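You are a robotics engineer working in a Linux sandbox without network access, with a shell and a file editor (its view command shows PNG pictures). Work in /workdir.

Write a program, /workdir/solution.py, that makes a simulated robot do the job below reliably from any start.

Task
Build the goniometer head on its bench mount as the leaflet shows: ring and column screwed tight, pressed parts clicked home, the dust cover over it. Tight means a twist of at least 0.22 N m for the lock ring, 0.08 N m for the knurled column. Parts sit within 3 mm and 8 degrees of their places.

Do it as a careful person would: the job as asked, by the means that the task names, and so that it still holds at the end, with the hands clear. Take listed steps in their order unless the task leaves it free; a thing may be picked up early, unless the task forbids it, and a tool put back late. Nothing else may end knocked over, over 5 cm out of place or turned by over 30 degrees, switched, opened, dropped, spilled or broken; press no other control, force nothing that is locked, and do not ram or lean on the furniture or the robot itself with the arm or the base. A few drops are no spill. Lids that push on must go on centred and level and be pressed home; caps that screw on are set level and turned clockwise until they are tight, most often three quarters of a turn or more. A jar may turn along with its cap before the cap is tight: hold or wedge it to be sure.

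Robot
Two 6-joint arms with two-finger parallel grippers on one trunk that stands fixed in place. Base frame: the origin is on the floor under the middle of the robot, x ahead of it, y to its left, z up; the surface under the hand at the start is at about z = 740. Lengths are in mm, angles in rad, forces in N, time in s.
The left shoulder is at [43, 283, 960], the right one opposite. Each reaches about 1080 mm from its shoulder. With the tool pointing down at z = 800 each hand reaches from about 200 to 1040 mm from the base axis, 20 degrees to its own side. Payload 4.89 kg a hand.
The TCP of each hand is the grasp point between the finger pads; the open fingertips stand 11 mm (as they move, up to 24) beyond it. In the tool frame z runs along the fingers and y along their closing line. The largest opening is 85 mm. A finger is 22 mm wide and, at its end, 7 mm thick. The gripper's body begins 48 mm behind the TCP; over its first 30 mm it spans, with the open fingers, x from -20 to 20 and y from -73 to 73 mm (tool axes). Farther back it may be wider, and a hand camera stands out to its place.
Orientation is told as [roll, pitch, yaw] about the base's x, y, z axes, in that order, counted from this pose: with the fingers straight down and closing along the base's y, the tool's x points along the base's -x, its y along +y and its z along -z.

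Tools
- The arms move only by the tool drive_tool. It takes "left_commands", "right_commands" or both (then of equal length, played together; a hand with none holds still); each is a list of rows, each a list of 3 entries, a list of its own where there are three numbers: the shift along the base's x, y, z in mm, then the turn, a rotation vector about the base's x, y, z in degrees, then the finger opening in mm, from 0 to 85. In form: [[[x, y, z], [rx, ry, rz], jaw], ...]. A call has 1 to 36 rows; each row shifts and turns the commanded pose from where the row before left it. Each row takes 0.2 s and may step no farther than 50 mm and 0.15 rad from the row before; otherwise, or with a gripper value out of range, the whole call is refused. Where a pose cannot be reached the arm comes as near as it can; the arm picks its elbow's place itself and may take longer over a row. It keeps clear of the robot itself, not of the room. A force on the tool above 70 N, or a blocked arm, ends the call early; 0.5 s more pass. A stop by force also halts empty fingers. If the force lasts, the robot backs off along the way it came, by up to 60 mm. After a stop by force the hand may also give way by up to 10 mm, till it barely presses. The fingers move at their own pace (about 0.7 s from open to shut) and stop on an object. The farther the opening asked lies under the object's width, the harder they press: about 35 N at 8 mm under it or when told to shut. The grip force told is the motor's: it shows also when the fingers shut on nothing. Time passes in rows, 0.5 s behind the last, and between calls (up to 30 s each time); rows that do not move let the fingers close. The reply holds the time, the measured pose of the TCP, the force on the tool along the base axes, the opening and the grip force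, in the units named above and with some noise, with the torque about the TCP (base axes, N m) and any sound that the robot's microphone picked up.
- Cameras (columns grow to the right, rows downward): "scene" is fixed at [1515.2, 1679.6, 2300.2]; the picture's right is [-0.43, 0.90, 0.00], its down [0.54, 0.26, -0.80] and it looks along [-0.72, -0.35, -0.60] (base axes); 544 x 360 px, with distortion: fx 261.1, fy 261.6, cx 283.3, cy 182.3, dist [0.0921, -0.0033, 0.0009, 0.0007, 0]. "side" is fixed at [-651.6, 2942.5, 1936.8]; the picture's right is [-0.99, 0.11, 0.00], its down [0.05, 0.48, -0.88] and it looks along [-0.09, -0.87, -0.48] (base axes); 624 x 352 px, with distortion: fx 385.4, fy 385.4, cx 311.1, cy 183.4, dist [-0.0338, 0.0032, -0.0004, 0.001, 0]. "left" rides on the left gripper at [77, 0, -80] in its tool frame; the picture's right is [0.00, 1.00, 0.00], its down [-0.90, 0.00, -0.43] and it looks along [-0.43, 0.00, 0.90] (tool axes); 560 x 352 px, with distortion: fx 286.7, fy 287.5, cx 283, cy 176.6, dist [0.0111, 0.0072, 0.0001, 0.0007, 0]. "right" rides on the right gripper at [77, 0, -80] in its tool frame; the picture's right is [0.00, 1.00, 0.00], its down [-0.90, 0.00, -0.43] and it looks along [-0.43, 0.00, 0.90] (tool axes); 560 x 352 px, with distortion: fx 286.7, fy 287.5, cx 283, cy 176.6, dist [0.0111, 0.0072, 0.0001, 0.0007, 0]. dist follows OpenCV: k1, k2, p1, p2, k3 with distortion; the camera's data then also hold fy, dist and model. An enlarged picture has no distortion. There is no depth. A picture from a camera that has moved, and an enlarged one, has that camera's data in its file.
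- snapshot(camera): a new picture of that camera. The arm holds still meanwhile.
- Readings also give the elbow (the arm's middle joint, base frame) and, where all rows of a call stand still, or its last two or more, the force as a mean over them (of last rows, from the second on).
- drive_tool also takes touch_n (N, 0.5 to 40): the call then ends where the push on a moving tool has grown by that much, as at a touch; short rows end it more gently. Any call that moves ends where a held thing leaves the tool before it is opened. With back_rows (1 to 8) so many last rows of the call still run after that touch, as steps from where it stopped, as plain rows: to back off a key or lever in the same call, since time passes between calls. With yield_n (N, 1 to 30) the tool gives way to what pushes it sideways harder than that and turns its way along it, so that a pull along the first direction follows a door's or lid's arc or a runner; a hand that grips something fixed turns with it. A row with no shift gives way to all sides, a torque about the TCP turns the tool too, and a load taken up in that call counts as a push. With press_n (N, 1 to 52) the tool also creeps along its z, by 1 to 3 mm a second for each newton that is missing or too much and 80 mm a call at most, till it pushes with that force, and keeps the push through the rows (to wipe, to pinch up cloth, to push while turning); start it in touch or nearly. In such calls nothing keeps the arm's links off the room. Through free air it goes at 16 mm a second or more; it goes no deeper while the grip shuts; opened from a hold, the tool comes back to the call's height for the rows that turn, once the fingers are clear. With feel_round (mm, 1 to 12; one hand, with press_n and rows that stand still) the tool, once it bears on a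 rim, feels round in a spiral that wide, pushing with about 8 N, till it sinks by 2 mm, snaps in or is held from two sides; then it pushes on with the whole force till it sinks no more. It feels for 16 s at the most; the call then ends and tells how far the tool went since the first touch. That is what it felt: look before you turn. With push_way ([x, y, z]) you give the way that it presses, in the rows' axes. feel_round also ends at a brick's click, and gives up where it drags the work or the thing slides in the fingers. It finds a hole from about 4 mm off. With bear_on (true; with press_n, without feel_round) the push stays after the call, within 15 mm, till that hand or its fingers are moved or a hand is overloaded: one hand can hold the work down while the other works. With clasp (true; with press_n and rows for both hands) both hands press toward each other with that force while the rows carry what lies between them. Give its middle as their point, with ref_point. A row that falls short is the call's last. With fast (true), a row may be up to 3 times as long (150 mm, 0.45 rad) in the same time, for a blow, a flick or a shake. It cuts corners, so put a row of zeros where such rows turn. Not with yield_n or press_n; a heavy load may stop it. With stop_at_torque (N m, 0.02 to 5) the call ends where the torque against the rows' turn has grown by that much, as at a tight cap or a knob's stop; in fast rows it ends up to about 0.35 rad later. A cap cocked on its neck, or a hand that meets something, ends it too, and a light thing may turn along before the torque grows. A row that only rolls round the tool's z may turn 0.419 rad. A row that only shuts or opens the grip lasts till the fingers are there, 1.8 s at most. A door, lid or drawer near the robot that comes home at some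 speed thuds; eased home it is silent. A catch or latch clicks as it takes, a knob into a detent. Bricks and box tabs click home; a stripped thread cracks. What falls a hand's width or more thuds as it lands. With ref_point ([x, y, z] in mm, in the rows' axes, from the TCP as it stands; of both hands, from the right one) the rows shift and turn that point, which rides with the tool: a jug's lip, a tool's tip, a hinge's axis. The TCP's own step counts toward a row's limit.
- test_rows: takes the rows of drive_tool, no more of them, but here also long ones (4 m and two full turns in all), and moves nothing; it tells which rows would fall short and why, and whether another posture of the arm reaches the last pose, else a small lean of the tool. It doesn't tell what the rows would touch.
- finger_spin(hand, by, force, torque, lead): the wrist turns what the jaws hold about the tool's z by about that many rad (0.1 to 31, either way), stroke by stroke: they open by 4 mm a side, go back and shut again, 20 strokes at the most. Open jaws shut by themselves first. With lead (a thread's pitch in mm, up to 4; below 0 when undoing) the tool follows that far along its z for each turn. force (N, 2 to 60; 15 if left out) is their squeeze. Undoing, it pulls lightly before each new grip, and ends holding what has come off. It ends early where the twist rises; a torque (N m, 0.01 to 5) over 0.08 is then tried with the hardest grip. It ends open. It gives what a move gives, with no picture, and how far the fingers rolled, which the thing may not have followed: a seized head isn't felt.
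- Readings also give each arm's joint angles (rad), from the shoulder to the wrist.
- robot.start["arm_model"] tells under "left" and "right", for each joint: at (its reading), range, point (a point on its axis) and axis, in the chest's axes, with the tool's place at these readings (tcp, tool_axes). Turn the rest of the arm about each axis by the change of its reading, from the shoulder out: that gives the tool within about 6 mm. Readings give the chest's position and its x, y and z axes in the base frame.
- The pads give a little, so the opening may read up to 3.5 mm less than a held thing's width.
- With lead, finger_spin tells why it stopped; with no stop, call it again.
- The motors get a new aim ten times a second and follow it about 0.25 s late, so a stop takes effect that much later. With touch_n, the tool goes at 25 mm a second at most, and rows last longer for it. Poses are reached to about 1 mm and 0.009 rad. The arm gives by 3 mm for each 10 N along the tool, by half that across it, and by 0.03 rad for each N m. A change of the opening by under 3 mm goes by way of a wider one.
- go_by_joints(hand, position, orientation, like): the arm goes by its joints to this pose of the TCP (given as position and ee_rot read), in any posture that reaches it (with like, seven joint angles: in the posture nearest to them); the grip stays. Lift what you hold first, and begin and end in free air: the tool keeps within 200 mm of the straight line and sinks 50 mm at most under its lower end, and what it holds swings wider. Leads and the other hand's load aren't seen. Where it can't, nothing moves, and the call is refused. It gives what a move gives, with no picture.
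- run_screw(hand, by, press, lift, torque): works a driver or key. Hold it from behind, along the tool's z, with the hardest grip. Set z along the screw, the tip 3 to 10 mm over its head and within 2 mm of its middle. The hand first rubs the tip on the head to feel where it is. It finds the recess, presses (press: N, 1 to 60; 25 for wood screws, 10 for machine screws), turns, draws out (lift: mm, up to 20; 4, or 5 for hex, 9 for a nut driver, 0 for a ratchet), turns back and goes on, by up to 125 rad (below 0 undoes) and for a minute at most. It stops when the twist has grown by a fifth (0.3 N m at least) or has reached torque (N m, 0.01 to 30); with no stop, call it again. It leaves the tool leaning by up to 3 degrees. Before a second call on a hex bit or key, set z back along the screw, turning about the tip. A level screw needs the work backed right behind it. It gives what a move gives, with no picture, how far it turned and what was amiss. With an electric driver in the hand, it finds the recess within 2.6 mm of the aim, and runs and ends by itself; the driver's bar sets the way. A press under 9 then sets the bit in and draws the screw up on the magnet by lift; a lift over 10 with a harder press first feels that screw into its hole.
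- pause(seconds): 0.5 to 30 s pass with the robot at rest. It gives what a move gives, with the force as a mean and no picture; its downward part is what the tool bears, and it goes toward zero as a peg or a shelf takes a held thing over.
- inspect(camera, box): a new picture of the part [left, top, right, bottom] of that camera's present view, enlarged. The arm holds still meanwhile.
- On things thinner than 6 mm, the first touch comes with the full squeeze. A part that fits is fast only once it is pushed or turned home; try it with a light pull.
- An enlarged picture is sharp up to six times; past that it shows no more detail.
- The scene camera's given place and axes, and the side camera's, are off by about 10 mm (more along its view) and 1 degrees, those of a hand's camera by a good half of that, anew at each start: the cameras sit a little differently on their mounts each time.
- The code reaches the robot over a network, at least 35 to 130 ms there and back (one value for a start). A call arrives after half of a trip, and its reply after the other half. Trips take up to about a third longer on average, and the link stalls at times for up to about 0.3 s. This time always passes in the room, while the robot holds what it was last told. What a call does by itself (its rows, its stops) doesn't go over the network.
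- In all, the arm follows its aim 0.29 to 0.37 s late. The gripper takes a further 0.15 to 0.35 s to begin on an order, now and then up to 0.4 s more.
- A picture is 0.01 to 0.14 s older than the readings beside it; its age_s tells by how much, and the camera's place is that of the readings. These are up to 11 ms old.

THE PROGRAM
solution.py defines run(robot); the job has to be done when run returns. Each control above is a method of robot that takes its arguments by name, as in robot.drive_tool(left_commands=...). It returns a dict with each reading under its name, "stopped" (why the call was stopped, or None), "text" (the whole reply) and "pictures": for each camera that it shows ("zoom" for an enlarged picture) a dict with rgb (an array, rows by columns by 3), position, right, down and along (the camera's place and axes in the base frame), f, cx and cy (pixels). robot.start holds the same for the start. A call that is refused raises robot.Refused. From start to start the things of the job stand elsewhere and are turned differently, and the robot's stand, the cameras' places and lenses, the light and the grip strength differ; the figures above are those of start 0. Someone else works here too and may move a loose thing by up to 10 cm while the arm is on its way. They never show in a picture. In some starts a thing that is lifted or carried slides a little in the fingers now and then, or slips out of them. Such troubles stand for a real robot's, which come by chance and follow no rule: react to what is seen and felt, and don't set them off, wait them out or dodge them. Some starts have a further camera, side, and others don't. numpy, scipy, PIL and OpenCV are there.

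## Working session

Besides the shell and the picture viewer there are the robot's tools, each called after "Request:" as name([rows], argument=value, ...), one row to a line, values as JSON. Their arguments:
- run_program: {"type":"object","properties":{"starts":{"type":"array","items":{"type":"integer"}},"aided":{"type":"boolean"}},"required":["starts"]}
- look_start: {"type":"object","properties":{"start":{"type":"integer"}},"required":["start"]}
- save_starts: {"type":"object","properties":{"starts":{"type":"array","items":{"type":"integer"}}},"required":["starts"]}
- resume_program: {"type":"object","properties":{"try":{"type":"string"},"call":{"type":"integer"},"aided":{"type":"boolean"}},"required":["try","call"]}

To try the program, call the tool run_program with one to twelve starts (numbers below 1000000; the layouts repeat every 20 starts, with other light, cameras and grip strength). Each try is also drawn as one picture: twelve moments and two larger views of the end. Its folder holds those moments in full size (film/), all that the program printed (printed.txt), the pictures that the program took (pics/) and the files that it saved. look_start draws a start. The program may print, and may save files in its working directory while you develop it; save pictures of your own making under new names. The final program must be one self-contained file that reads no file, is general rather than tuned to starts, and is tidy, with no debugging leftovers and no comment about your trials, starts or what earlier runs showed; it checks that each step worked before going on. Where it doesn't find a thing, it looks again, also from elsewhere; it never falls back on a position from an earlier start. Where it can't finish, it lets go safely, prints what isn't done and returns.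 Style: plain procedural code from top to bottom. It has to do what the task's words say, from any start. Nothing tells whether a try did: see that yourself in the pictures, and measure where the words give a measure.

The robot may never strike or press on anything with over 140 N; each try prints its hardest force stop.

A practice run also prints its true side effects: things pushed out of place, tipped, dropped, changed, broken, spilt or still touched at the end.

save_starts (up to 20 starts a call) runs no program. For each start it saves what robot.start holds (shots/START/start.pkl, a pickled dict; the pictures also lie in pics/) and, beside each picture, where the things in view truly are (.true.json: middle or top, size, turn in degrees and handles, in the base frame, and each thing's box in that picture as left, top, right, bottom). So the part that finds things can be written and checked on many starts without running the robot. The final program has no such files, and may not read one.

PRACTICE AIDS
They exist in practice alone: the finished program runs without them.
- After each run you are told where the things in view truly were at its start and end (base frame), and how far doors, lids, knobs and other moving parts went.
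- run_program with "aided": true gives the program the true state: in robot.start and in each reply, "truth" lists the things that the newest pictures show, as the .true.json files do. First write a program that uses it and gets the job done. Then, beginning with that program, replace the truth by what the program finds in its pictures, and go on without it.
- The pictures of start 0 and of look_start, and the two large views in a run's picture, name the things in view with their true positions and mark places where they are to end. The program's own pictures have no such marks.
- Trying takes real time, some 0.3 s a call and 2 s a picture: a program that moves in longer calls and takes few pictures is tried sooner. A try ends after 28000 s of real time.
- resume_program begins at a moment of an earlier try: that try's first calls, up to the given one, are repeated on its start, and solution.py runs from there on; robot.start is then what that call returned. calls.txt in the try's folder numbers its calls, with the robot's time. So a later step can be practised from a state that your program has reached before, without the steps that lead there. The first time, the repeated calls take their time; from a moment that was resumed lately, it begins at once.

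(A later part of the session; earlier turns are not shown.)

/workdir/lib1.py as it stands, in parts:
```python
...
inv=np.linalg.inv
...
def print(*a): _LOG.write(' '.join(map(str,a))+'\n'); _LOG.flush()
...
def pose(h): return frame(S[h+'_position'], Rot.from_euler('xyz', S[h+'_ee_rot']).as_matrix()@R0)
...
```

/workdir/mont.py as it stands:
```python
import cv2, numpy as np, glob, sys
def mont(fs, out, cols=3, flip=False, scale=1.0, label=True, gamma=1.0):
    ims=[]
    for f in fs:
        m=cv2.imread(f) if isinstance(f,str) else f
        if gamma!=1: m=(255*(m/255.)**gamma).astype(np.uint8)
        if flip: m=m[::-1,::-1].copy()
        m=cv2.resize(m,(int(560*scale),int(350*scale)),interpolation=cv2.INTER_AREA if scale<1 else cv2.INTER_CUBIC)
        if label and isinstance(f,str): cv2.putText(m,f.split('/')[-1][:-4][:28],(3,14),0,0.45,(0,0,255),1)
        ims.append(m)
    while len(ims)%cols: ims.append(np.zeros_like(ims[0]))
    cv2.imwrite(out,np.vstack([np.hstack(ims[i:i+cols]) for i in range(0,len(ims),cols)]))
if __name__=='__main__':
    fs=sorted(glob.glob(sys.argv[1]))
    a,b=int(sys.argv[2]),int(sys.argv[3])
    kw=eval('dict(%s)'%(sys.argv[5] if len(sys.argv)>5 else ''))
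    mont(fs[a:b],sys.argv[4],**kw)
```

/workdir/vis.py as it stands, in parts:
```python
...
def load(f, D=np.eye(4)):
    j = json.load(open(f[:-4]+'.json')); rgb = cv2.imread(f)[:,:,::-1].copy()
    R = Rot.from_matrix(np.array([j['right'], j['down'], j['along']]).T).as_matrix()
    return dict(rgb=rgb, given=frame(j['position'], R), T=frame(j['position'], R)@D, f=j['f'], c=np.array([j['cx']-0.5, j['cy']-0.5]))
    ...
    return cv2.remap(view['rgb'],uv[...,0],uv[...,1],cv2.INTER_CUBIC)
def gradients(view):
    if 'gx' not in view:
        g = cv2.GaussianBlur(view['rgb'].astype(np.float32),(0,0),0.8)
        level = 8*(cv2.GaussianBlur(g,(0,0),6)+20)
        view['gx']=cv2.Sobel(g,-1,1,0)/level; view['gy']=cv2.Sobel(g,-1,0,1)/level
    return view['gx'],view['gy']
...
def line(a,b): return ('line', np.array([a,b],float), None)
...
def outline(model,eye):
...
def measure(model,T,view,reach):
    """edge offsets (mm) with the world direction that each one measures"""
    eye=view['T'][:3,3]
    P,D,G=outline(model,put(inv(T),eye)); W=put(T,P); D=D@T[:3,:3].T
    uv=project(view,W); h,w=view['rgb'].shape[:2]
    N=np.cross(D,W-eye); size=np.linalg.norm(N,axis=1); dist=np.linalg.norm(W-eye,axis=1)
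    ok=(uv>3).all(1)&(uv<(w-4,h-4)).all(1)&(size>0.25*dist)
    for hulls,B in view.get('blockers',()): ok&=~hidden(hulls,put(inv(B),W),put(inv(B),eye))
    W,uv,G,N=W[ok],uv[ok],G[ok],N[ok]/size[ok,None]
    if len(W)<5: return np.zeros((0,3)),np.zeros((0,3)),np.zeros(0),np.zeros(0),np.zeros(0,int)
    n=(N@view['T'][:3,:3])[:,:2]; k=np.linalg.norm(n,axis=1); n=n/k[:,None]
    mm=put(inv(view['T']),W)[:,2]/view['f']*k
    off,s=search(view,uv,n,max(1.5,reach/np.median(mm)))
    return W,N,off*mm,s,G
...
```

View /workdir/v/a.png

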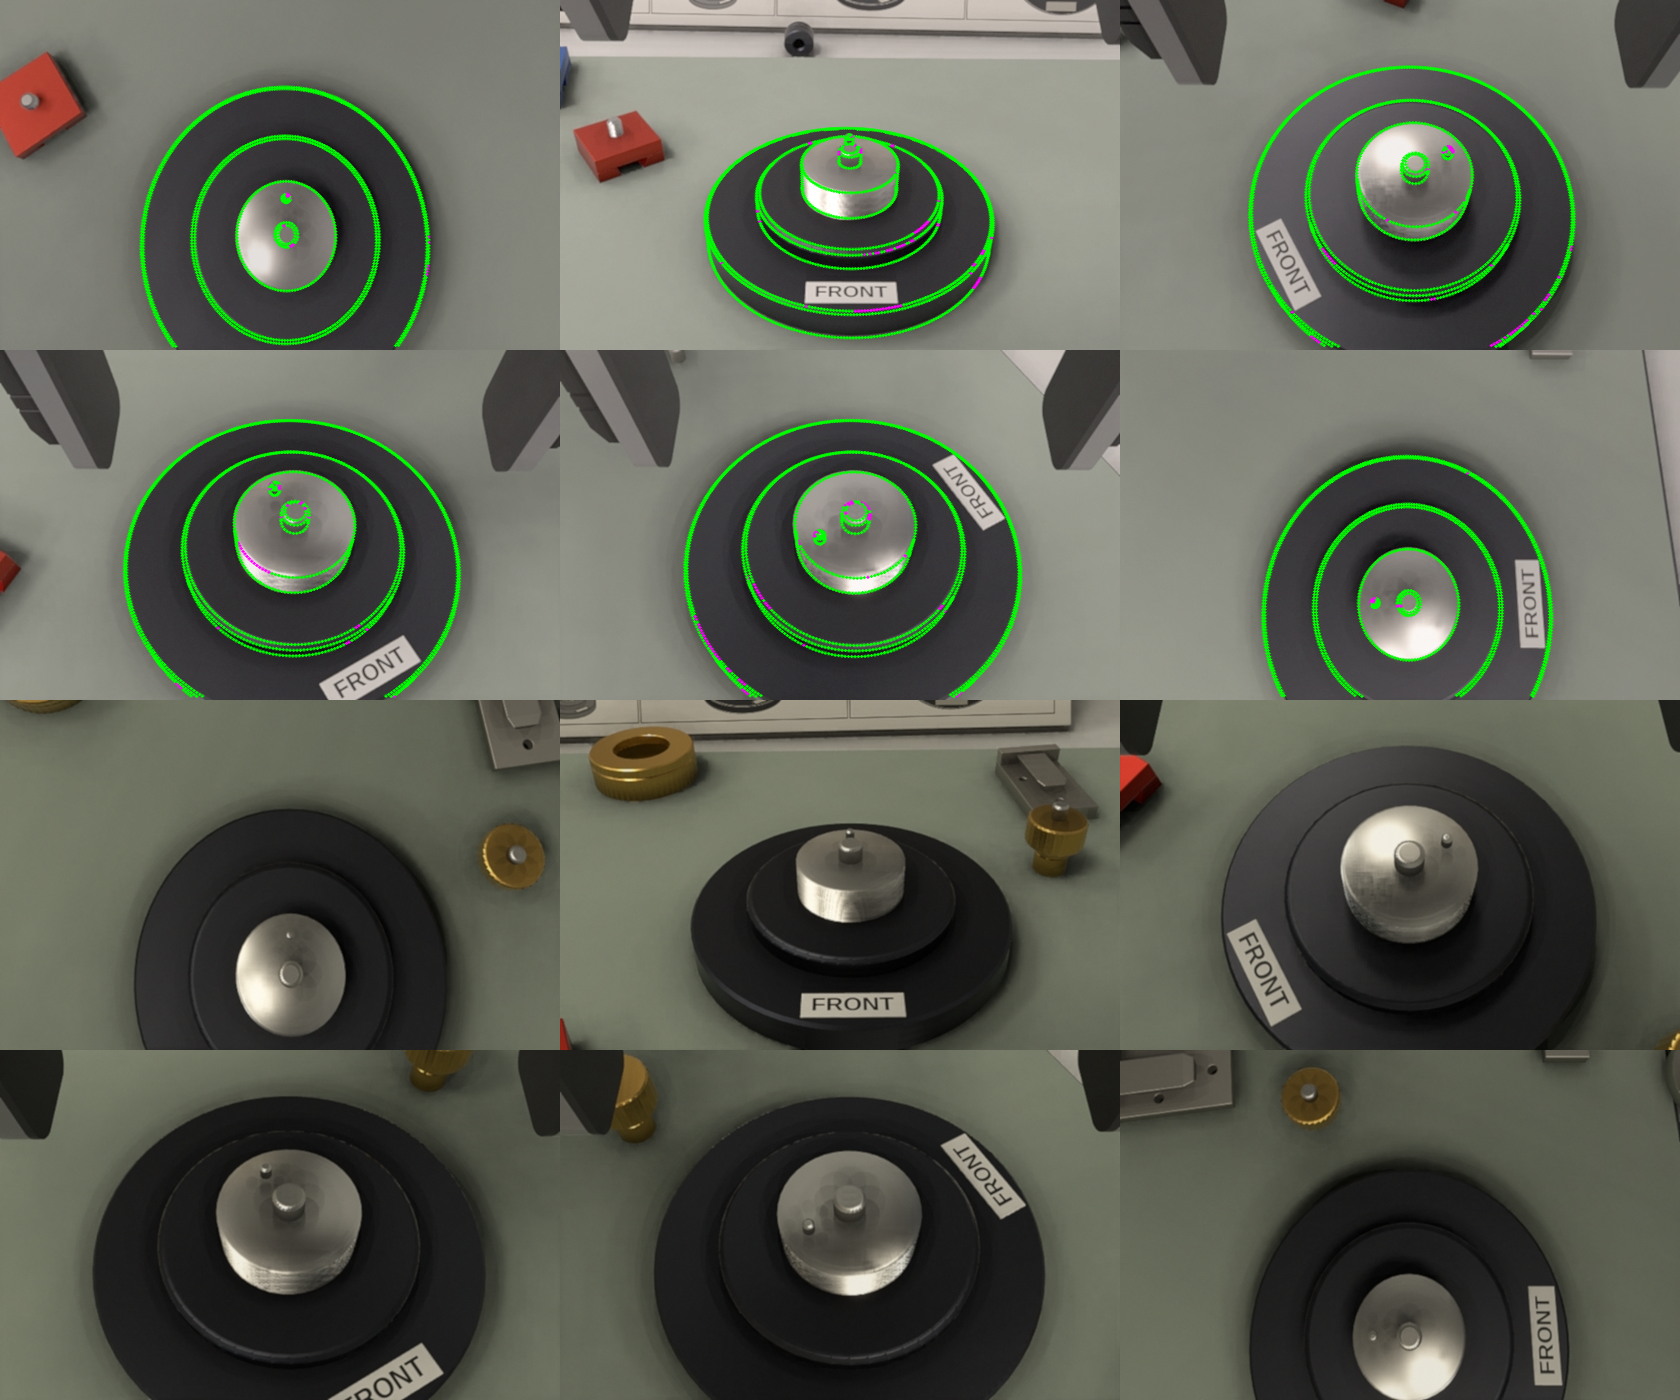

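```bash
mkdir -p /workdir/src && cd /workdir && cat > src/a_geometry.py <<'E'
"""Builds the goniometer head on its bench mount and puts the dust cover over it.

Things are found by fitting edge models to the hand cameras' pictures. Poses are 4 x 4
matrices in the base frame, lengths are in mm, and a part's origin is the middle of its foot.
"""
import itertools
import math

import cv2
import numpy as np
from numpy.linalg import inv, norm
from scipy.spatial import ConvexHull
from scipy.spatial.transform import Rotation


# ---------------------------------------------------------------- poses

def frame(x=0.0, y=0.0, z=0.0, yaw=0.0):
    c, s = math.cos(math.radians(yaw)), math.sin(math.radians(yaw))
    return np.array([[c, -s, 0, x], [s, c, 0, y], [0, 0, 1, z], [0, 0, 0, 1.0]])


def turned(rotation, about=(0, 0, 0)):
    """The pose change that turns by a rotation vector (rad) about a point."""
    T = np.eye(4)
    T[:3, :3] = Rotation.from_rotvec(rotation).as_matrix()
    T[:3, 3] = about - T[:3, :3] @ about
    return T


def pitched(degrees):
    return turned([0, math.radians(degrees), 0])


def put(T, points):
    return np.asarray(points, float) @ T[:3, :3].T + T[:3, 3]


def rotation_of(T):
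    return Rotation.from_matrix(T[:3, :3]).as_rotvec()


def yaw_of(T):
    return math.degrees(math.atan2(T[1, 0] - T[0, 1], T[0, 0] + T[1, 1]))


def tilt_of(T):
    return math.degrees(math.acos(np.clip(T[2, 2], -1, 1)))


def wrapped(degrees):
    return (degrees + 180) % 360 - 180


def onto(a, b):
    """The shortest rotation vector that takes direction a to direction b."""
    axis = np.cross(a, b)
    return axis / max(norm(axis), 1e-9) * math.atan2(norm(axis), np.dot(a, b))


# ---------------------------------------------------------------- shapes

def lathe(*profile, x=0.0, y=0.0):
    return "lathe", np.array(profile, float), np.array([x, y, 0.0])


def circle(radius, z, x=0.0, y=0.0):
    return lathe((radius, z), x=x, y=y)


def solid(corners):
    return "solid", np.array(corners, float), np.zeros(3)


def box(x0, x1, y0, y1, z0, z1):
    return solid(list(itertools.product((x0, x1), (y0, y1), (z0, z1))))


def quarter_turned(pieces):
    R = frame(yaw=-90)
    return [(kind, put(R, data) if kind == "solid" else data, put(R, at)) for kind, data, at in pieces]


def build(*pieces, step=1.0):
    """Edge points, convex hulls and cones of a shape.

    An edge row holds point, direction and the normals of the two faces beside it. Only a
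    chamfer's edges keep those normals: they count only where they form the outline.
    """
    edges, hulls, cones, corners = [], [], [], []
    for kind, data, at in pieces:
        if kind == "solid":
            hull = ConvexHull(data)
            corners.append(data)
            for i, k in itertools.product(range(len(hull.simplices)), range(3)):
                j = hull.neighbors[i, k]
                if j > i and hull.equations[i, :3] @ hull.equations[j, :3] < 0.995:
                    edges.append(straight_edge(*data[np.delete(hull.simplices[i], k)], step))
            continue
        sides = np.diff(np.vstack([(0, data[0, 1]), data, (0, data[-1, 1])]), axis=0)
        for i, (r, z) in enumerate(data):
            out = ring_of(max(16, int(2 * np.pi * r / step)))
            chamfer = len(data) > 1 and any(s.all() and norm(s) < 2.2 for s in sides[i:i + 2])
            faces = [chamfer * (out * dz - [0, 0, dr]) for dr, dz in sides[i:i + 2]]
            edges.append(np.hstack([at + out * r + [0, 0, z], np.cross([0, 0, 1], out), *faces]))
        for (r0, z0), (r1, z1) in zip(data, data[1:]):
            if z1 > z0:
                cones.append((at, r0, z0, r1, z1))
                corners.append(np.vstack([at + ring_of(24) * r + [0, 0, z] for r, z in ((r0, z0), (r1, z1))]))
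    hulls = [np.unique(ConvexHull(c).equations.round(5), axis=0) for c in corners]
    weights = [ConvexHull(c).volume for c in corners]
    middle = np.average([c.mean(0) for c in corners], axis=0, weights=weights)
    edges = np.vstack(edges)
    return dict(edges=edges, points=edges[:, :3], hulls=hulls, cones=cones, corners=corners, step=step,
                middle=middle, radius=norm(edges[:, :3] - middle, axis=1).max())


def ring_of(count):
    a = np.arange(count) * 2 * np.pi / count
    return np.c_[np.cos(a), np.sin(a), 0 * a]


def straight_edge(a, b, step):
    count = max(2, int(norm(b - a) / step))
    rows = np.zeros((count, 12))
    rows[:, :3] = a + np.outer((np.arange(count) + 0.5) / count, b - a)
    rows[:, 3:6] = (b - a) / norm(b - a)
    return rows


def dovetail(z):
    """What a slide runs on: end wall, dovetail and the hole for the stop pin."""
    section = ((15, 4.7, 0), (15, 7, 5), (-10, 4.7, 0), (-10, 7, 5), (-15, 3, 0), (-15, 4.5, 3))
    ridge = solid([(x, side * y, z + h) for side in (-1, 1) for x, y, h in section])
    return [box(15, 20, -15, 15, z, z + 7), ridge, circle(2.1, z, x=-21.5)]


def runners(left, right):
    return [solid([(x, side * y, z) for x in (-15, 15) for y, z in ((4.9, 0), (7.6, 5.2), (end, 0), (end, 5.2))])
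            for side, end in ((1, left), (-1, right))]


SHAPES = dict(
    mount=build(lathe((55, 0), (55, 11.2), (54.2, 12), (35.2, 12), (35.2, 18.4), (34, 20), (17.9, 20), (17.9, 31.6),
                      (4, 32), (4, 37), (3, 38)),
                lathe((1.4, 32), (1.4, 35), (0.9, 35.6), x=12), box(-50.5, -39.5, -15, 15, 11.9, 12.2)),
    base=build(lathe((18, 0), (18, 6), (13, 6), (13, 23), (12, 24), (4, 24), (4, 29), (3, 30)),
               lathe((1.4, 24), (1.4, 27), (0.9, 27.6), x=9.3), circle(4.2, 0), circle(1.8, 0, x=12)),
    ring=build(lathe((25, 0), (25, 16.3), (24.3, 17)), circle(13.6, 17), circle(25, 12), circle(18.5, 0)),
    rail=build(*quarter_turned([box(-30, 20, -15, 15, 0, 7)] + dovetail(7)), circle(1.8, 7, x=9.3),
               circle(4.2, 0), circle(1.8, 0, x=9.3), circle(2.1, 0, y=21.5)),
    lower=build(box(-30, 20, -15, 15, 5.2, 12), *dovetail(12), *quarter_turned(runners(20, 30))),
    upper=build(box(-15, 15, -15, 15, 5.2, 12), *runners(15, 15), lathe((2.9, 12), (2.9, 19.3), (2.2, 20))),
    pin=build(lathe((1.85, 0), (1.85, 6), (6, 6), (6, 29.5), (5.5, 30)), step=0.7),
    column=build(lathe((6.5, 0), (6.5, 13), (10.8, 13), (10.8, 23.2), (10, 24), (3, 24), (3, 29.2), (2.2, 30)),
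                 circle(3.5, 0), circle(6.5, 9), step=0.7),
    cup=build(lathe((8.3, 0), (9, 0.7), (9, 13.3), (8.3, 14)), circle(6.5, 14), circle(3.6, 0), step=0.7),
    sample=build(lathe((5.3, 0), (6, 0.7), (6, 11), (5, 12), (0.5, 12), (0.5, 21)), step=0.7),
    cover=build(lathe((39, 0), (39, 145), (10, 145), (10, 160)), step=2),
)
E
cat > src/b_vision.py <<'E'


# ---------------------------------------------------------------- pictures

def project(view, points):
    q = put(inv(view["T"]), points)
    return view["centre"] + view["f"] * q[..., :2] / np.maximum(q[..., 2:], 1)


def on_plane(view, pixels, z):
    """Where the rays of these pixels meet the level plane at height z."""
    flat = (np.asarray(pixels, float) - view["centre"]) / view["f"]
    rays = np.concatenate([flat, np.ones_like(flat[..., :1])], -1) @ view["T"][:3, :3].T
    eye = view["T"][:3, 3]
    return eye + rays * (z - eye[2]) / rays[..., 2:]


def inside(view, pixels, margin=3):
    height, width = view["rgb"].shape[:2]
    return (pixels > margin).all(-1) & (pixels < (width - 1 - margin, height - 1 - margin)).all(-1)


def gradients(view):
    """Colour gradients as a share of the brightness round about."""
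    if "gradients" not in view:
        smooth = cv2.GaussianBlur(view["rgb"].astype(np.float32), (0, 0), 0.8)
        level = 8 * (cv2.GaussianBlur(smooth, (0, 0), 6) + 20)
        view["gradients"] = cv2.Sobel(smooth, -1, 1, 0) / level, cv2.Sobel(smooth, -1, 0, 1) / level
    return view["gradients"]


def hidden(hulls, points, eye):
    covered = np.zeros(len(points), bool)
    for planes in hulls:
        start = points @ planes[:, :3].T + planes[:, 3] + 0.03
        slope = (eye - points) @ planes[:, :3].T
        t = -start / np.where(np.abs(slope) < 1e-9, 1e-9, slope)
        covered |= np.where(slope < 0, t, 0).max(1).clip(0) < np.where(slope >= 0, t, 1).min(1)
    return covered


def visible_edges(shape, T, view, most=900):
    """Edge points that the view shows, each with the normal of the plane through edge and eye."""
    eye = put(inv(T), view["T"][:3, 3])
    edges = shape["edges"]
    sight = eye - edges[:, :3]
    rows = [edges[(edges[:, 6:9] * sight).sum(1) * (edges[:, 9:] * sight).sum(1) <= 0]]
    for at, r0, z0, r1, z1 in shape["cones"]:
        e = eye - at
        c = (r0 + (r1 - r0) / (z1 - z0) * (e[2] - z0)) / max(norm(e[:2]), 1e-6)
        if abs(c) < 0.9 and z1 - z0 > 1.7:
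            for a in math.atan2(e[1], e[0]) + np.array([-1, 1]) * math.acos(c):
                out = np.array([math.cos(a), math.sin(a), 0])
                rows.append(straight_edge(at + out * r0 + [0, 0, z0], at + out * r1 + [0, 0, z1], shape["step"]))
    rows = np.vstack(rows)
    rows = rows[::1 + len(rows) // most]
    rows = rows[~hidden(shape["hulls"], rows[:, :3], eye)]
    normals = np.cross(rows[:, 3:6], rows[:, :3] - eye)
    size = norm(normals, axis=1)
    points = put(T, rows[:, :3])
    keep = size > 0.25 * norm(rows[:, :3] - eye, axis=1)
    for hulls, B in view["blockers"]:
        keep &= ~hidden(hulls, put(inv(B), points), put(inv(B), view["T"][:3, 3]))
    return points[keep], normals[keep] / size[keep, None] @ T[:3, :3].T


def measure(shape, T, view, reach):
    """Per edge point: place, normal, offset (mm) of the picture's nearest edge, and its strength."""
    points, normals = visible_edges(shape, T, view)
    pixels = project(view, points)
    keep = inside(view, pixels)
    if keep.sum() < 5:
        return np.zeros((0, 3)), np.zeros((0, 3)), np.zeros(0), np.zeros(0)
    points, normals, pixels = points[keep], normals[keep], pixels[keep]
    across = (normals @ view["T"][:3, :3])[:, :2]
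    mm = put(inv(view["T"]), points)[:, 2] / view["f"] * norm(across, axis=1)
    across /= norm(across, axis=1)[:, None]
    along = across[:, ::-1] * [-1, 1]
    span = max(1.5, reach / np.median(mm))
    steps = np.arange(-math.ceil(span) - 1, math.ceil(span) + 2)
    gx, gy = 0, 0
    for aside in (-2, 0, 2):
        at = (pixels[:, None] + steps[:, None] * across[:, None] + aside * along[:, None]).astype(np.float32)
        gx, gy = (g + cv2.remap(image, at, None, cv2.INTER_LINEAR) / 3 for g, image in zip((gx, gy), gradients(view)))
    first, second = (norm(gx * d[:, None, :1] + gy * d[:, None, 1:], axis=2) for d in (across, along))
    s = np.maximum(first - second, 0)
    peaks = (s[:, 1:-1] >= s[:, :-2]) & (s[:, 1:-1] > s[:, 2:])
    worth = np.sqrt(s[:, 1:-1]) * peaks * np.exp(-0.5 * (steps[1:-1] / (0.8 * span)) ** 2)
    best = worth.argmax(1) + 1
    low, top, high = (s[np.arange(len(s)), best + k] for k in (-1, 0, 1))
    offsets = steps[best] + np.clip(0.5 * (low - high) / np.minimum(low - 2 * top + high, -1e-9), -0.5, 0.5)
    return points, normals, offsets * mm, np.minimum(top / 0.03, 1) * (worth.max(1) > 0)


def robust_step(J, errors, strengths, scale, slack, gone):
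    """Least squares that shrugs off outliers and keeps each unknown within its slack."""
    stiffness = (0.3 / np.asarray(slack, float)) ** 2
    x = np.zeros(J.shape[1])
    for width in (0.6, 0.4, 0.3, 0.3, 0.3):
        w = strengths / (1 + ((errors - J @ x) / (scale * width)) ** 2)
        x = np.linalg.solve(J.T @ (J * w[:, None]) + np.diag(stiffness), J.T @ (w * errors) - stiffness * gone)
    return x, strengths * np.exp(-0.5 * ((errors - J @ x) / (0.5 * scale)) ** 2)


def fit(shape, T, views, slack, reaches=(2.5, 1.5, 1.0, 0.6, 0.4, 0.4)):
    """Pulls a pose onto the pictures' edges. Returns it with the share of edges that match."""
    start = T
    for reach in reaches:
        points, normals, errors, strengths = map(np.concatenate, zip(*[measure(shape, T, v, reach) for v in views]))
        if len(points) < 12:
            return T, 0.0
        middle = put(T, shape["middle"])
        gone = np.r_[middle - put(start, shape["middle"]), rotation_of(T @ inv(start))]
        J = np.c_[normals, np.cross(points - middle, normals)]
        x, match = robust_step(J, errors, strengths, reach, slack, gone)
        T = frame(*x[:3]) @ turned(x[3:], middle) @ T
    return T, float(match.mean())


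def edge_maps(view, zoom):
    """Edge strength for 12 directions, on a copy of the picture scaled by zoom."""
    if zoom not in view:
        gx, gy = gradients(dict(rgb=cv2.resize(view["rgb"], None, fx=zoom, fy=zoom, interpolation=cv2.INTER_AREA)))
        maps = []
        for c, s, _ in ring_of(24)[:12].astype(np.float32):
            edge = np.maximum(norm(gx * c + gy * s, axis=2) - 1.5 * norm(gy * c - gx * s, axis=2) - 0.004, 0)
            edge /= edge + 0.03
            maps.append(cv2.GaussianBlur(edge, (0, 0), 0.8) - 0.7 * cv2.GaussianBlur(edge, (0, 0), 5))
        view[zoom] = np.pad(maps, ((0, 0), (PAD, PAD), (PAD, PAD)))
    return view[zoom]


def locate(shape, poses, view, radius, grain=0.6):
    """Slides each pose sideways to where its edges match best. Returns (match, pose), best first."""
    depth = put(inv(view["T"]) @ poses[0], shape["middle"])[2]
    zoom = round(min(1.0, max(depth, 60) / view["f"] / grain), 1)
    maps = edge_maps(view, zoom)
    r = min(int(radius * view["f"] * zoom / max(depth, 60)) + 1, PAD // 2)
    found = []
    for T in poses:
        points, normals = visible_edges(shape, T, view, 400)
        across = normals @ view["T"][:3, :3]
        bins = np.round(np.arctan2(across[:, 1], across[:, 0]) * 12 / np.pi).astype(int) % 12
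        pixels = np.round((project(view, points) + 0.5) * zoom - 0.5).astype(int) + PAD
        total = np.zeros((2 * r + 1, 2 * r + 1), np.float32)
        for (u, v), k in zip(pixels.tolist(), bins):
            if r <= u < maps.shape[2] - r and r <= v < maps.shape[1] - r:
                total += maps[k, v - r:v + r + 1, u - r:u + r + 1]
        v, u = np.unravel_index(total.argmax(), total.shape)
        middle = put(T, shape["middle"])
        there = on_plane(view, project(view, middle) + np.array([u - r, v - r]) / zoom, middle[2])
        found.append((total[v, u] / max(len(points), 30), frame(*(there - middle)) @ T))
    return sorted(found, key=lambda f: -f[0])


def calibrate(views, mount):
    """How a hand's camera sits on its gripper, from views of the mount. Also gives the mount's pose."""
    shape, offset, own = SHAPES["mount"], np.eye(4), []
    for view in views:
        sight = put(mount, shape["middle"]) - view["T"][:3, 3]
        depths = [frame(*(sight * k / norm(sight))) @ mount for k in range(-24, 25, 4)]
        tries = [fit(shape, T, [view], (20, 20, 20, 0.002, 0.002, 0.1)) for _, T in locate(shape, depths, view, 22)[:2]]
        own.append(max(tries, key=lambda f: f[1])[0])
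    for scale in (30, 3, 1.5, 0.8, 0.5, 0.4, 0.4):
        rows = []
        for view, T in zip(views, own):
            T = T if scale > 1 else mount
            points, normals, errors, strengths = measure(shape, T, view, min(scale, 0.8))
            shared = put(mount @ inv(T), points)
            R, eye = view["T"][:3, :3], view["T"][:3, 3]
            rows.append(np.c_[-normals @ R, -np.cross(shared - eye, normals) @ R, normals[:, :2],
                              np.cross(shared - mount[:3, 3], normals)[:, 2],
                              errors + ((points - shared) * normals).sum(1), strengths])
        rows = np.vstack(rows)
        x, match = robust_step(rows[:, :9], rows[:, 9], rows[:, 10], scale, (5, 5, 5, 0.01, 0.01, 0.01, 50, 50, 0.5),
                               np.r_[offset[:3, 3], rotation_of(offset), 0, 0, 0])
        change = frame(*x[:3]) @ turned(x[3:6])
        own = [view["T"] @ change @ inv(view["T"]) @ T for view, T in zip(views, own)]
        for view in views:
            view["T"] = view["T"] @ change
        offset, mount = offset @ change, frame(*x[6:8]) @ mount @ frame(yaw=math.degrees(x[8]))
    return offset, mount, float(match.mean())
E
cat > dev.py <<'E'
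import glob,pickle,time,sys
exec(''.join(open(f).read() for f in sorted(glob.glob('/workdir/src/*.py'))))
np.set_printoptions(precision=2,suppress=True,linewidth=200)
if 'PAD' not in globals(): PAD=120
CAM0=frame(77,0,-80); CAM0[:3,:3]=Rotation.from_matrix(np.array([[0,1,0],[-0.9028,0,-0.43],[-0.43,0,0.9028]]).T).as_matrix()
def vw(l,D=np.eye(4)):
    p=l['pic']; return dict(rgb=p['rgb'],f=p['f'],centre=np.array([p['cx'],p['cy']])-0.5,T=l[l['hand']]@CAM0@D,blockers=[],hand=l['hand'],tool=l[l['hand']])
STARTS=(100,101,103,104,106,107,109,114,115,116,117,118)
def data(k): return pickle.load(open(f'/workdir/runs/013_start{k}/log.pkl','rb'))
def draw(items,view,k=1,gamma=0.7,flip=True):
    m=cv2.resize((255*(view['rgb'][:,:,::-1]/255.)**gamma).astype(np.uint8),None,fx=k,fy=k,interpolation=cv2.INTER_CUBIC)
    for shape,T in items:
        W,N,e,s=measure(shape,T,view,0.4)
        for (u,v),g in zip(project(view,W),s):
            cv2.circle(m,(int((u+0.5)*k*16-8),int((v+0.5)*k*16-8)),12,(0,255,0) if g>0.5 else (255,0,255),-1,cv2.LINE_AA,4)
    return m[::-1,::-1].copy() if flip else m
def ortho(view, T, box, scale=14, gamma=0.7, grid=5):
    x0,x1,y0,y1=box
    X,Y=np.meshgrid(x0+(np.arange(int((x1-x0)*scale))+0.5)/scale, y1-(np.arange(int((y1-y0)*scale))+0.5)/scale)
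    uv=project(view,put(T,np.dstack([X,Y,0*X]))).astype(np.float32)
    m=cv2.remap(view['rgb'],uv[...,0],uv[...,1],cv2.INTER_CUBIC)[:,:,::-1]
    m=(255*(m/255.)**gamma).astype(np.uint8).copy(); o=m.copy()
    for k in range(int(math.ceil(x0/grid))*grid,int(x1)+1,grid):
        u=int((k-x0)*scale); cv2.line(o,(u,0),(u,9999),(0,0,255),1); cv2.putText(m,str(k),(u+1,10),0,0.35,(255,0,0),1); cv2.putText(o,str(k),(u+1,10),0,0.35,(255,0,0),1)
    for k in range(int(math.ceil(y0/grid))*grid,int(y1)+1,grid):
        u=int((y1-k)*scale); cv2.line(o,(0,u),(9999,u),(0,0,255),1); cv2.putText(m,str(k),(1,u-1),0,0.35,(255,0,0),1); cv2.putText(o,str(k),(1,u-1),0,0.35,(255,0,0),1)
    return cv2.addWeighted(m,0.65,o,0.35,0)
from mont import mont
E
cat > c3.py <<'E'
from dev import *
Ds=pickle.load(open('D.pkl','rb')); ims=[]
for k,h in ((100,'right'),(109,'left')):
    L=data(k); m=[t for t in L[-1]['truth'] if t['name']=='bench mount'][0]; Mt=frame(*m['centre'][:2],748)
    vs=[vw(l,Ds[k,h]) for l in L if l['tag']=='calib' and l['hand']==h]
    ims.append(np.hstack([ortho(vs[i],Mt@frame(z=12.1),(-56,-34,-20,20),grid=2,scale=13) for i in (1,2,5)]))
cv2.imwrite('v/a.png',np.hstack(ims))
E
python3 c3.py
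```

```text
(no output)
```

View /workdir/v/a.png

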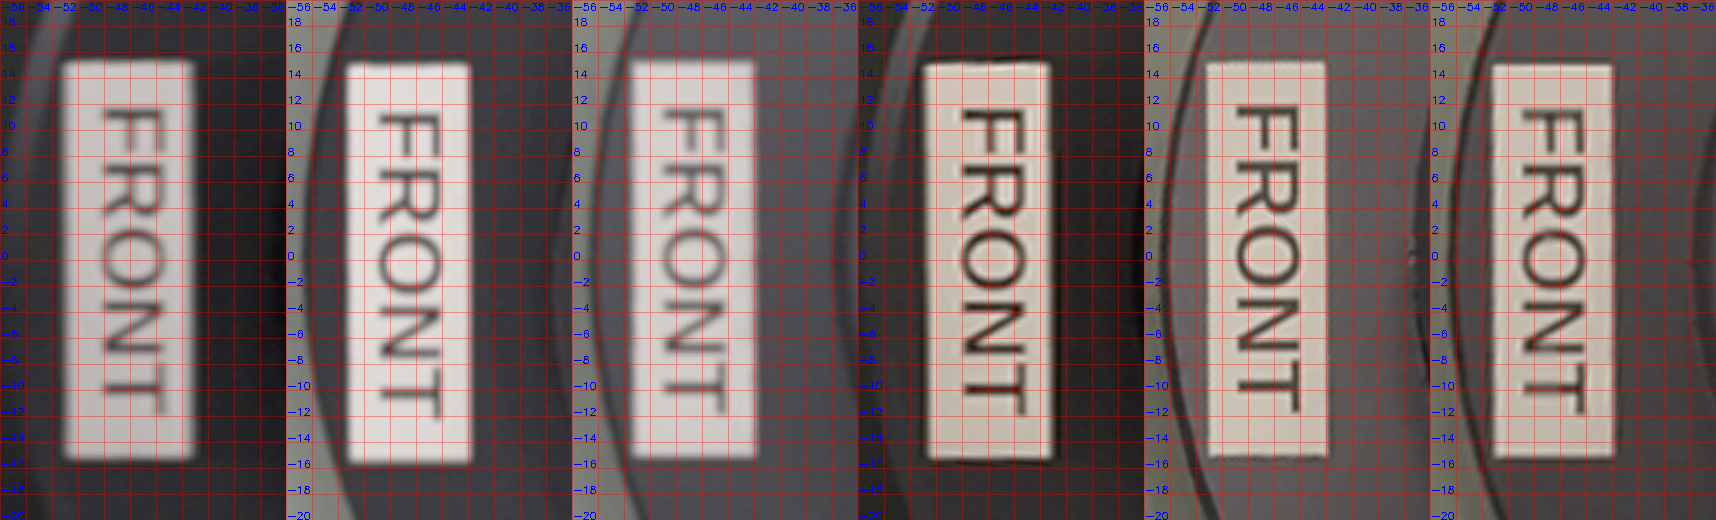

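```bash
cd /workdir && sed -i 's/box(-50.5, -39.5, -15, 15, 11.9, 12.2)/box(-51.3, -41.7, -15.15, 15.15, 12.2, 12.3)/' src/a_geometry.py && cat > c4.py <<'E'
from dev import *
out={}
for k in STARTS:
    L=data(k); m=[t for t in L[-1]['truth'] if t['name']=='bench mount'][0]; Mt=frame(*m['centre'][:2],748)
    for h in ('left','right'):
        t=time.time(); views=[vw(l) for l in L if l['tag']=='calib' and l['hand']==h]
        D,T,q=calibrate(views,frame(5,-4,0)@Mt); t=time.time()-t
        res=np.array([fit(SHAPES['mount'],T,[v],(20,20,1e-3,1e-5,1e-5,.01),(0.8,0.5,0.35,0.35))[0][:2,3]-T[:2,3] for v in views])
        print(k,h[0],D[:3,3],np.degrees(rotation_of(D)),'M',T[:2,3]-Mt[:2,3],'%.1f'%yaw_of(T),'q %.2f'%q,'res %.2f'%np.abs(res).max(),'%.1fs'%t)
        out[k,h]=D
pickle.dump(out,open('D.pkl','wb'))
E
export OMP_NUM_THREADS=1 OPENBLAS_NUM_THREADS=1; time python3 c4.py
```

```text
100 l [ 6.21  3.32 -8.73] [-0.19 -0.51 -0.12] M [-0.04 -0.2 ] -0.3 q 0.59 res 0.29 2.6s
100 r [-1.93 -1.44  3.05] [-0.02  0.02  0.21] M [-0.03  0.13] 0.0 q 0.62 res 0.16 3.0s
101 l [-2.35 -7.75  2.69] [ 0.04 -0.13 -0.32] M [0.01 0.01] 0.1 q 0.64 res 0.32 2.9s
101 r [  7.34   4.92 -10.12] [0.29 0.2  0.62] M [-0.09  0.08] 0.0 q 0.63 res 0.26 2.8s
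103 l [ 0.04 -4.05 -6.46] [ 0.08  0.76 -0.63] M [-0.08  0.07] 0.3 q 0.64 res 0.23 2.8s
103 r [ 5.31  0.68 -2.57] [ 0.58  0.1  -0.03] M [-0.06  0.06] -0.2 q 0.65 res 0.24 2.7s
104 l [-0.52  1.06 -1.39] [ 0.03  0.21 -0.14] M [-0.04 -0.02] -0.3 q 0.57 res 0.27 2.1s
104 r [8.81 1.58 7.05] [ 0.34  0.32 -0.19] M [-0.09 -0.07] -0.1 q 0.64 res 0.51 1.9s
106 l [ 0.73 -1.46  7.06] [-0.24  0.43 -0.26] M [0.06 0.13] 0.3 q 0.65 res 0.09 2.1s
106 r [ 4.94 -1.17 -3.01] [-0.29 -0.63 -0.28] M [-0.12  0.03] -0.3 q 0.63 res 0.16 2.1s
107 l [-3.29  3.59 -4.74] [-0.04  0.62 -0.17] M [ 0.04 -0.01] 0.0 q 0.63 res 0.17 2.5s
107 r [-4.63  3.84 10.35] [0.08 1.06 0.77] M [0.12 0.11] 0.2 q 0.67 res 0.11 2.2s
109 l [0.05 1.2  0.65] [-0.06 -0.11  0.12] M [0.03 0.06] 0.1 q 0.64 res 0.28 2.1s
109 r [ 3.33 -7.28  0.98] [ 0.42  0.19 -0.37] M [0.02 0.03] -0.0 q 0.65 res 0.24 2.1s
114 l [ 3.11  2.69 -6.16] [ 0.42 -0.29  0.74] M [-0.04  0.08] 0.2 q 0.66 res 0.21 2.1s
114 r [-3.    4.99 16.1 ] [-0.3  -0.17 -0.03] M [0.09 0.19] 0.1 q 0.64 res 0.50 2.1s
115 l [ 2.45 -0.39  5.37] [-0.07  0.59  0.26] M [-0.25  0.02] 0.2 q 0.55 res 0.35 2.4s
115 r [ 5.24  0.32 -8.05] [-0.07  0.23 -0.23] M [-0.11 -0.06] -0.0 q 0.61 res 0.31 2.4s
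116 l [-5.96 -1.66  4.42] [-0.13  0.44  0.03] M [-0.16  0.09] -0.0 q 0.59 res 0.41 2.7s
116 r [ -1.07   6.9  -14.21] [-0.76 -0.41  0.39] M [-0.11 -0.06] -0.4 q 0.63 res 0.18 2.9s
117 l [ 0.66  1.81 17.28] [-0.24  0.8  -0.14] M [-0.04  0.17] 0.5 q 0.61 res 0.18 2.2s
117 r [ 1.01  3.79 -2.22] [-0.3  -0.01  0.74] M [ 0.08 -0.04] -0.1 q 0.68 res 0.12 2.0s
118 l [ 2.09  3.31 -1.35] [-0.14 -0.21  0.11] M [-0.16 -0.03] 0.2 q 0.56 res 0.25 2.8s
118 r [-2.21  3.09 -7.83] [ 0.79 -0.34  0.33] M [ 0.01 -0.05] -0.2 q 0.62 res 0.22 2.4s
real	1m5.016s
user	1m4.600s
sys	0m0.388s
```

```bash
cd /workdir && cat > c5.py <<'E'
from dev import *
Ds=pickle.load(open('D.pkl','rb'))
for k,h in ((104,'right'),(114,'right'),(116,'left'),(101,'left')):
    L=data(k); m=[t for t in L[-1]['truth'] if t['name']=='bench mount'][0]; Mt=frame(*m['centre'][:2],748)
    for l in L:
        if l['tag']=='calib' and l['hand']==h:
            v=vw(l,Ds[k,h]); T,q=fit(SHAPES['mount'],Mt,[v],(20,20,20,1e-5,1e-5,.01),(0.8,0.5,0.35,0.35))
            p=l['pic']; G=frame(*p['position']); G[:3,:3]=Rotation.from_matrix(np.array([p['right'],p['down'],p['along']]).T).as_matrix()
            E=inv(l[h]@CAM0)@G
            print(k,h[0],(T[:3,3]-Mt[:3,3])@v['T'][:3,:3],'q%.2f'%q,E[:3,3],np.degrees(rotation_of(E)),p.get('age_s'),p['f'],p['cx'],p['cy'])
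print({k:v for k,v in p.items() if k!='rgb'})
E
python3 c5.py
```

```text
104 r [-0.12  0.12 -0.59] q0.64 [-0.3  -0.36  0.05] [ 0.06  0.05 -0.04] 0.053 846.8 280.1 517.6
104 r [-0.07  0.15  1.11] q0.57 [-0.55 -0.07 -0.2 ] [0.12 0.09 0.  ] 0.03 670.5 280.1 199.6
104 r [-0.12 -0.16  0.02] q0.59 [-0.62  0.36  0.22] [ 0.03 -0.02 -0.06] 0.042 575.2 280.2 177.1
104 r [ 0.01 -0.13 -0.06] q0.64 [ 0.12 -0.14 -0.13] [ 0.11  0.01 -0.02] 0.047 537.0 282.0 147.1
104 r [ 0.11 -0.06  0.03] q0.69 [ 0.5   0.23 -0.06] [-0.06  0.08 -0.05] 0.052 537.0 282.0 145.4
104 r [ 0.09 -0.08  0.03] q0.76 [ 0.63 -0.66 -0.14] [-0.03  0.05 -0.01] 0.038 731.3 280.1 446.9
114 r [-0.38  0.05 -0.48] q0.67 [-0.1  -0.58 -0.17] [-0.02  0.07  0.06] 0.026 846.8 280.1 517.6
114 r [0.22 0.12 0.72] q0.64 [-0.14 -0.41 -0.54] [0.06 0.03 0.05] 0.022 670.5 282.5 204.2
114 r [ 0.36 -0.26  0.07] q0.61 [-0.87  0.12  0.22] [ 0.11 -0.06 -0.03] 0.025 575.2 282.1 171.2
114 r [0.11 0.12 0.05] q0.71 [ 0.23 -0.63 -0.34] [0.02 0.01 0.02] 0.049 536.1 278.3 146.3
114 r [-0.22  0.09 -0.09] q0.70 [0.46 0.08 0.11] [-0.11  0.05  0.01] 0.019 536.1 280.2 144.5
114 r [-0.01  0.09  0.37] q0.79 [ 0.5  -0.28  0.03] [-0.08  0.01 -0.01] 0.04 731.3 277.7 446.9
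116 l [-0.04  0.14 -0.77] q0.63 [ 0.5  -0.54 -0.26] [-0.04 -0.05  0.07] 0.039 846.8 280.1 517.6
116 l [ 0.23 -0.26  0.81] q0.57 [ 0.13 -0.1  -0.62] [-0.09  0.    0.02] 0.027 670.5 282.5 199.6
116 l [ 0.12 -0.13 -0.2 ] q0.67 [ 0.61  0.46 -0.28] [-0.03 -0.08  0.  ] 0.047 575.2 282.1 175.1
116 l [ 0.31 -0.15 -0.08] q0.62 [-0.29 -0.3  -0.6 ] [-0.04 -0.05 -0.  ] 0.047 536.1 284.0 142.6
116 l [-0.41 -0.07 -0.25] q0.59 [-0.61 -0.04 -0.48] [-0.01  0.06  0.06] 0.033 536.1 284.0 142.6
116 l [-0.09  0.36 -0.07] q0.66 [-0.48 -0.23 -0.44] [0.03 0.02 0.07] 0.017 731.3 280.1 446.9
101 l [-0.22  0.4  -0.78] q0.68 [-0.3  -0.54 -0.26] [-0.02 -0.02  0.02] 0.048 846.8 280.1 517.6
101 l [ 0.02 -0.04  0.18] q0.59 [-0.15  0.1  -0.32] [ 0.04 -0.07 -0.04] 0.042 670.5 282.5 204.2
101 l [ 0.11  0.08 -0.25] q0.65 [ 0.37 -0.63 -0.58] [ 0.   -0.04  0.  ] 0.022 575.0 284.1 175.1
101 l [-0.3   0.09  0.2 ] q0.65 [-0.62 -0.25 -0.63] [0.04 0.   0.05] 0.025 537.2 284.0 145.3
101 l [ 0.07 -0.05  0.2 ] q0.66 [-0.52  0.94  0.16] [ 0.03 -0.04 -0.02] 0.052 536.1 284.0 144.5
101 l [ 0.04 -0.07 -0.09] q0.67 [-0.62  0.2  -0.01] [-0.07 -0.05  0.01] 0.028 731.3 282.8 446.9
{'position': array([ 570.1,   20.5, 1061.3]), 'right': array([ 1., -0., -0.]), 'down': array([-0.  , -0.9 ,  0.43]), 'along': array([-0.  , -0.43, -0.9 ]), 'f': 731.3, 'cx': 282.8, 'cy': 446.9, 'age_s': 0.028}
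```

```bash
cd /workdir && cat > c6.py <<'E'
from dev import *
Ds=pickle.load(open('D.pkl','rb'))
for a in (0,0.5,1):
  R=[];Q=[]
  for k in STARTS[:6]:
    L=data(k); m=[t for t in L[-1]['truth'] if t['name']=='bench mount'][0]; Mt=frame(*m['centre'][:2],748)
    for h in ('left','right'):
        views=[]
        for l in L:
            if l['tag']=='calib' and l['hand']==h:
                v=vw(l); p=l['pic']; G=frame(*p['position']); G[:3,:3]=Rotation.from_matrix(np.array([p['right'],p['down'],p['along']]).T).as_matrix()
                E=inv(v['T'])@G; v['T']=v['T']@frame(*(E[:3,3]*a))@turned(rotation_of(E)*a); views.append(v)
        D,T,q=calibrate(views,Mt); Q.append(q)
        R.append([((fit(SHAPES['mount'],T,[v],(20,20,20,1e-5,1e-5,.01),(0.8,0.5,0.35,0.35))[0][:3,3]-T[:3,3])@v['T'][:3,:3]) for v in views])
  print(a,np.sqrt((np.array(R)**2).mean((0,1))),np.mean(Q),np.array(R).mean(0)[:,2])
E
OMP_NUM_THREADS=1 python3 c6.py
```

```text
0 [0.09 0.15 0.47] 0.6308892567568473 [-0.6   0.83 -0.06  0.03 -0.13 -0.13]
0.5 [0.07 0.14 0.47] 0.641103107667617 [-0.56  0.89 -0.07  0.   -0.15 -0.09]
1 [0.08 0.15 0.5 ] 0.6291582451734581 [-0.5   1.02 -0.04  0.02 -0.11 -0.04]
```

```bash
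cd /workdir && cat > c7.py <<'E'
from dev import *
Ds=pickle.load(open('D.pkl','rb'))
k=100;L=data(k); m=[t for t in L[-1]['truth'] if t['name']=='bench mount'][0]; Mt=frame(*m['centre'][:2],748)
vs=[vw(l,Ds[k,l['hand']]) for l in L if l['tag']=='survey']
def best(p,n=0):
    ok=[v for v in vs if inside(v,project(v,put(Mt,p)),15)]; ok.sort(key=lambda v:norm(v['T'][:2,3]-put(Mt,p)[:2])); v=ok[min(n,len(ok)-1)]; print(p,put(inv(Mt),v['T'][:3,3])); return v
ims=[]
for p,z,n in (((-65,-130,8),8,0),((-65,120,8),8,0),((20,-130,8),8,0),((-50,-250,8),8,0),((20,305,16),16,0),((20,-305,16),16,0)):
    ims.append(ortho(best(p,n),Mt@frame(z=z),(p[0]-60,p[0]+60,p[1]-(70 if p[:2]==(20,-130) else 45),p[1]+(20 if p[:2]==(20,-130) else 45)),scale=5,grid=10))
cv2.imwrite('v/a.png',np.vstack([np.hstack(ims[:3]),np.hstack(ims[3:])]))
for t in L[-1]['truth']:
    if t['name'] in('goniometer head board','dust cover') or 'leaf' in t['name']: print(t)
E
OMP_NUM_THREADS=1 python3 c7.py
```

```text
(-65, -130, 8) [ -59.89 -181.83  389.22]
(-65, 120, 8) [-61.65 226.11 400.61]
(20, -130, 8) [ -59.89 -181.83  389.22]
(-50, -250, 8) [ -59.89 -181.83  389.22]
(20, 305, 16) [-61.65 226.11 400.61]
(20, -305, 16) [ -59.89 -181.83  389.22]
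{'name': 'dust cover', 'centre': [550.0, -354.0, 824.0], 'size': [78.0, 78.0, 160.0], 'yaw': 177.0, 'tilt': 7, 'foot_top_z': [738.0, 910.0]}
{'name': 'goniometer head board', 'centre': [690.0, -30.0, 752.0], 'size': [620.0, 260.0, 24.0], 'yaw': -90.0, 'tilt': 0, 'foot_top_z': [740.0, 764.0]}
{'name': 'goniometer head leaflet', 'centre': [960.0, -29.0, 873.0], 'size': [420.0, 193.0, 265.0], 'yaw': -92.0, 'tilt': 0, 'foot_top_z': [740.0, 1005.0]}
```

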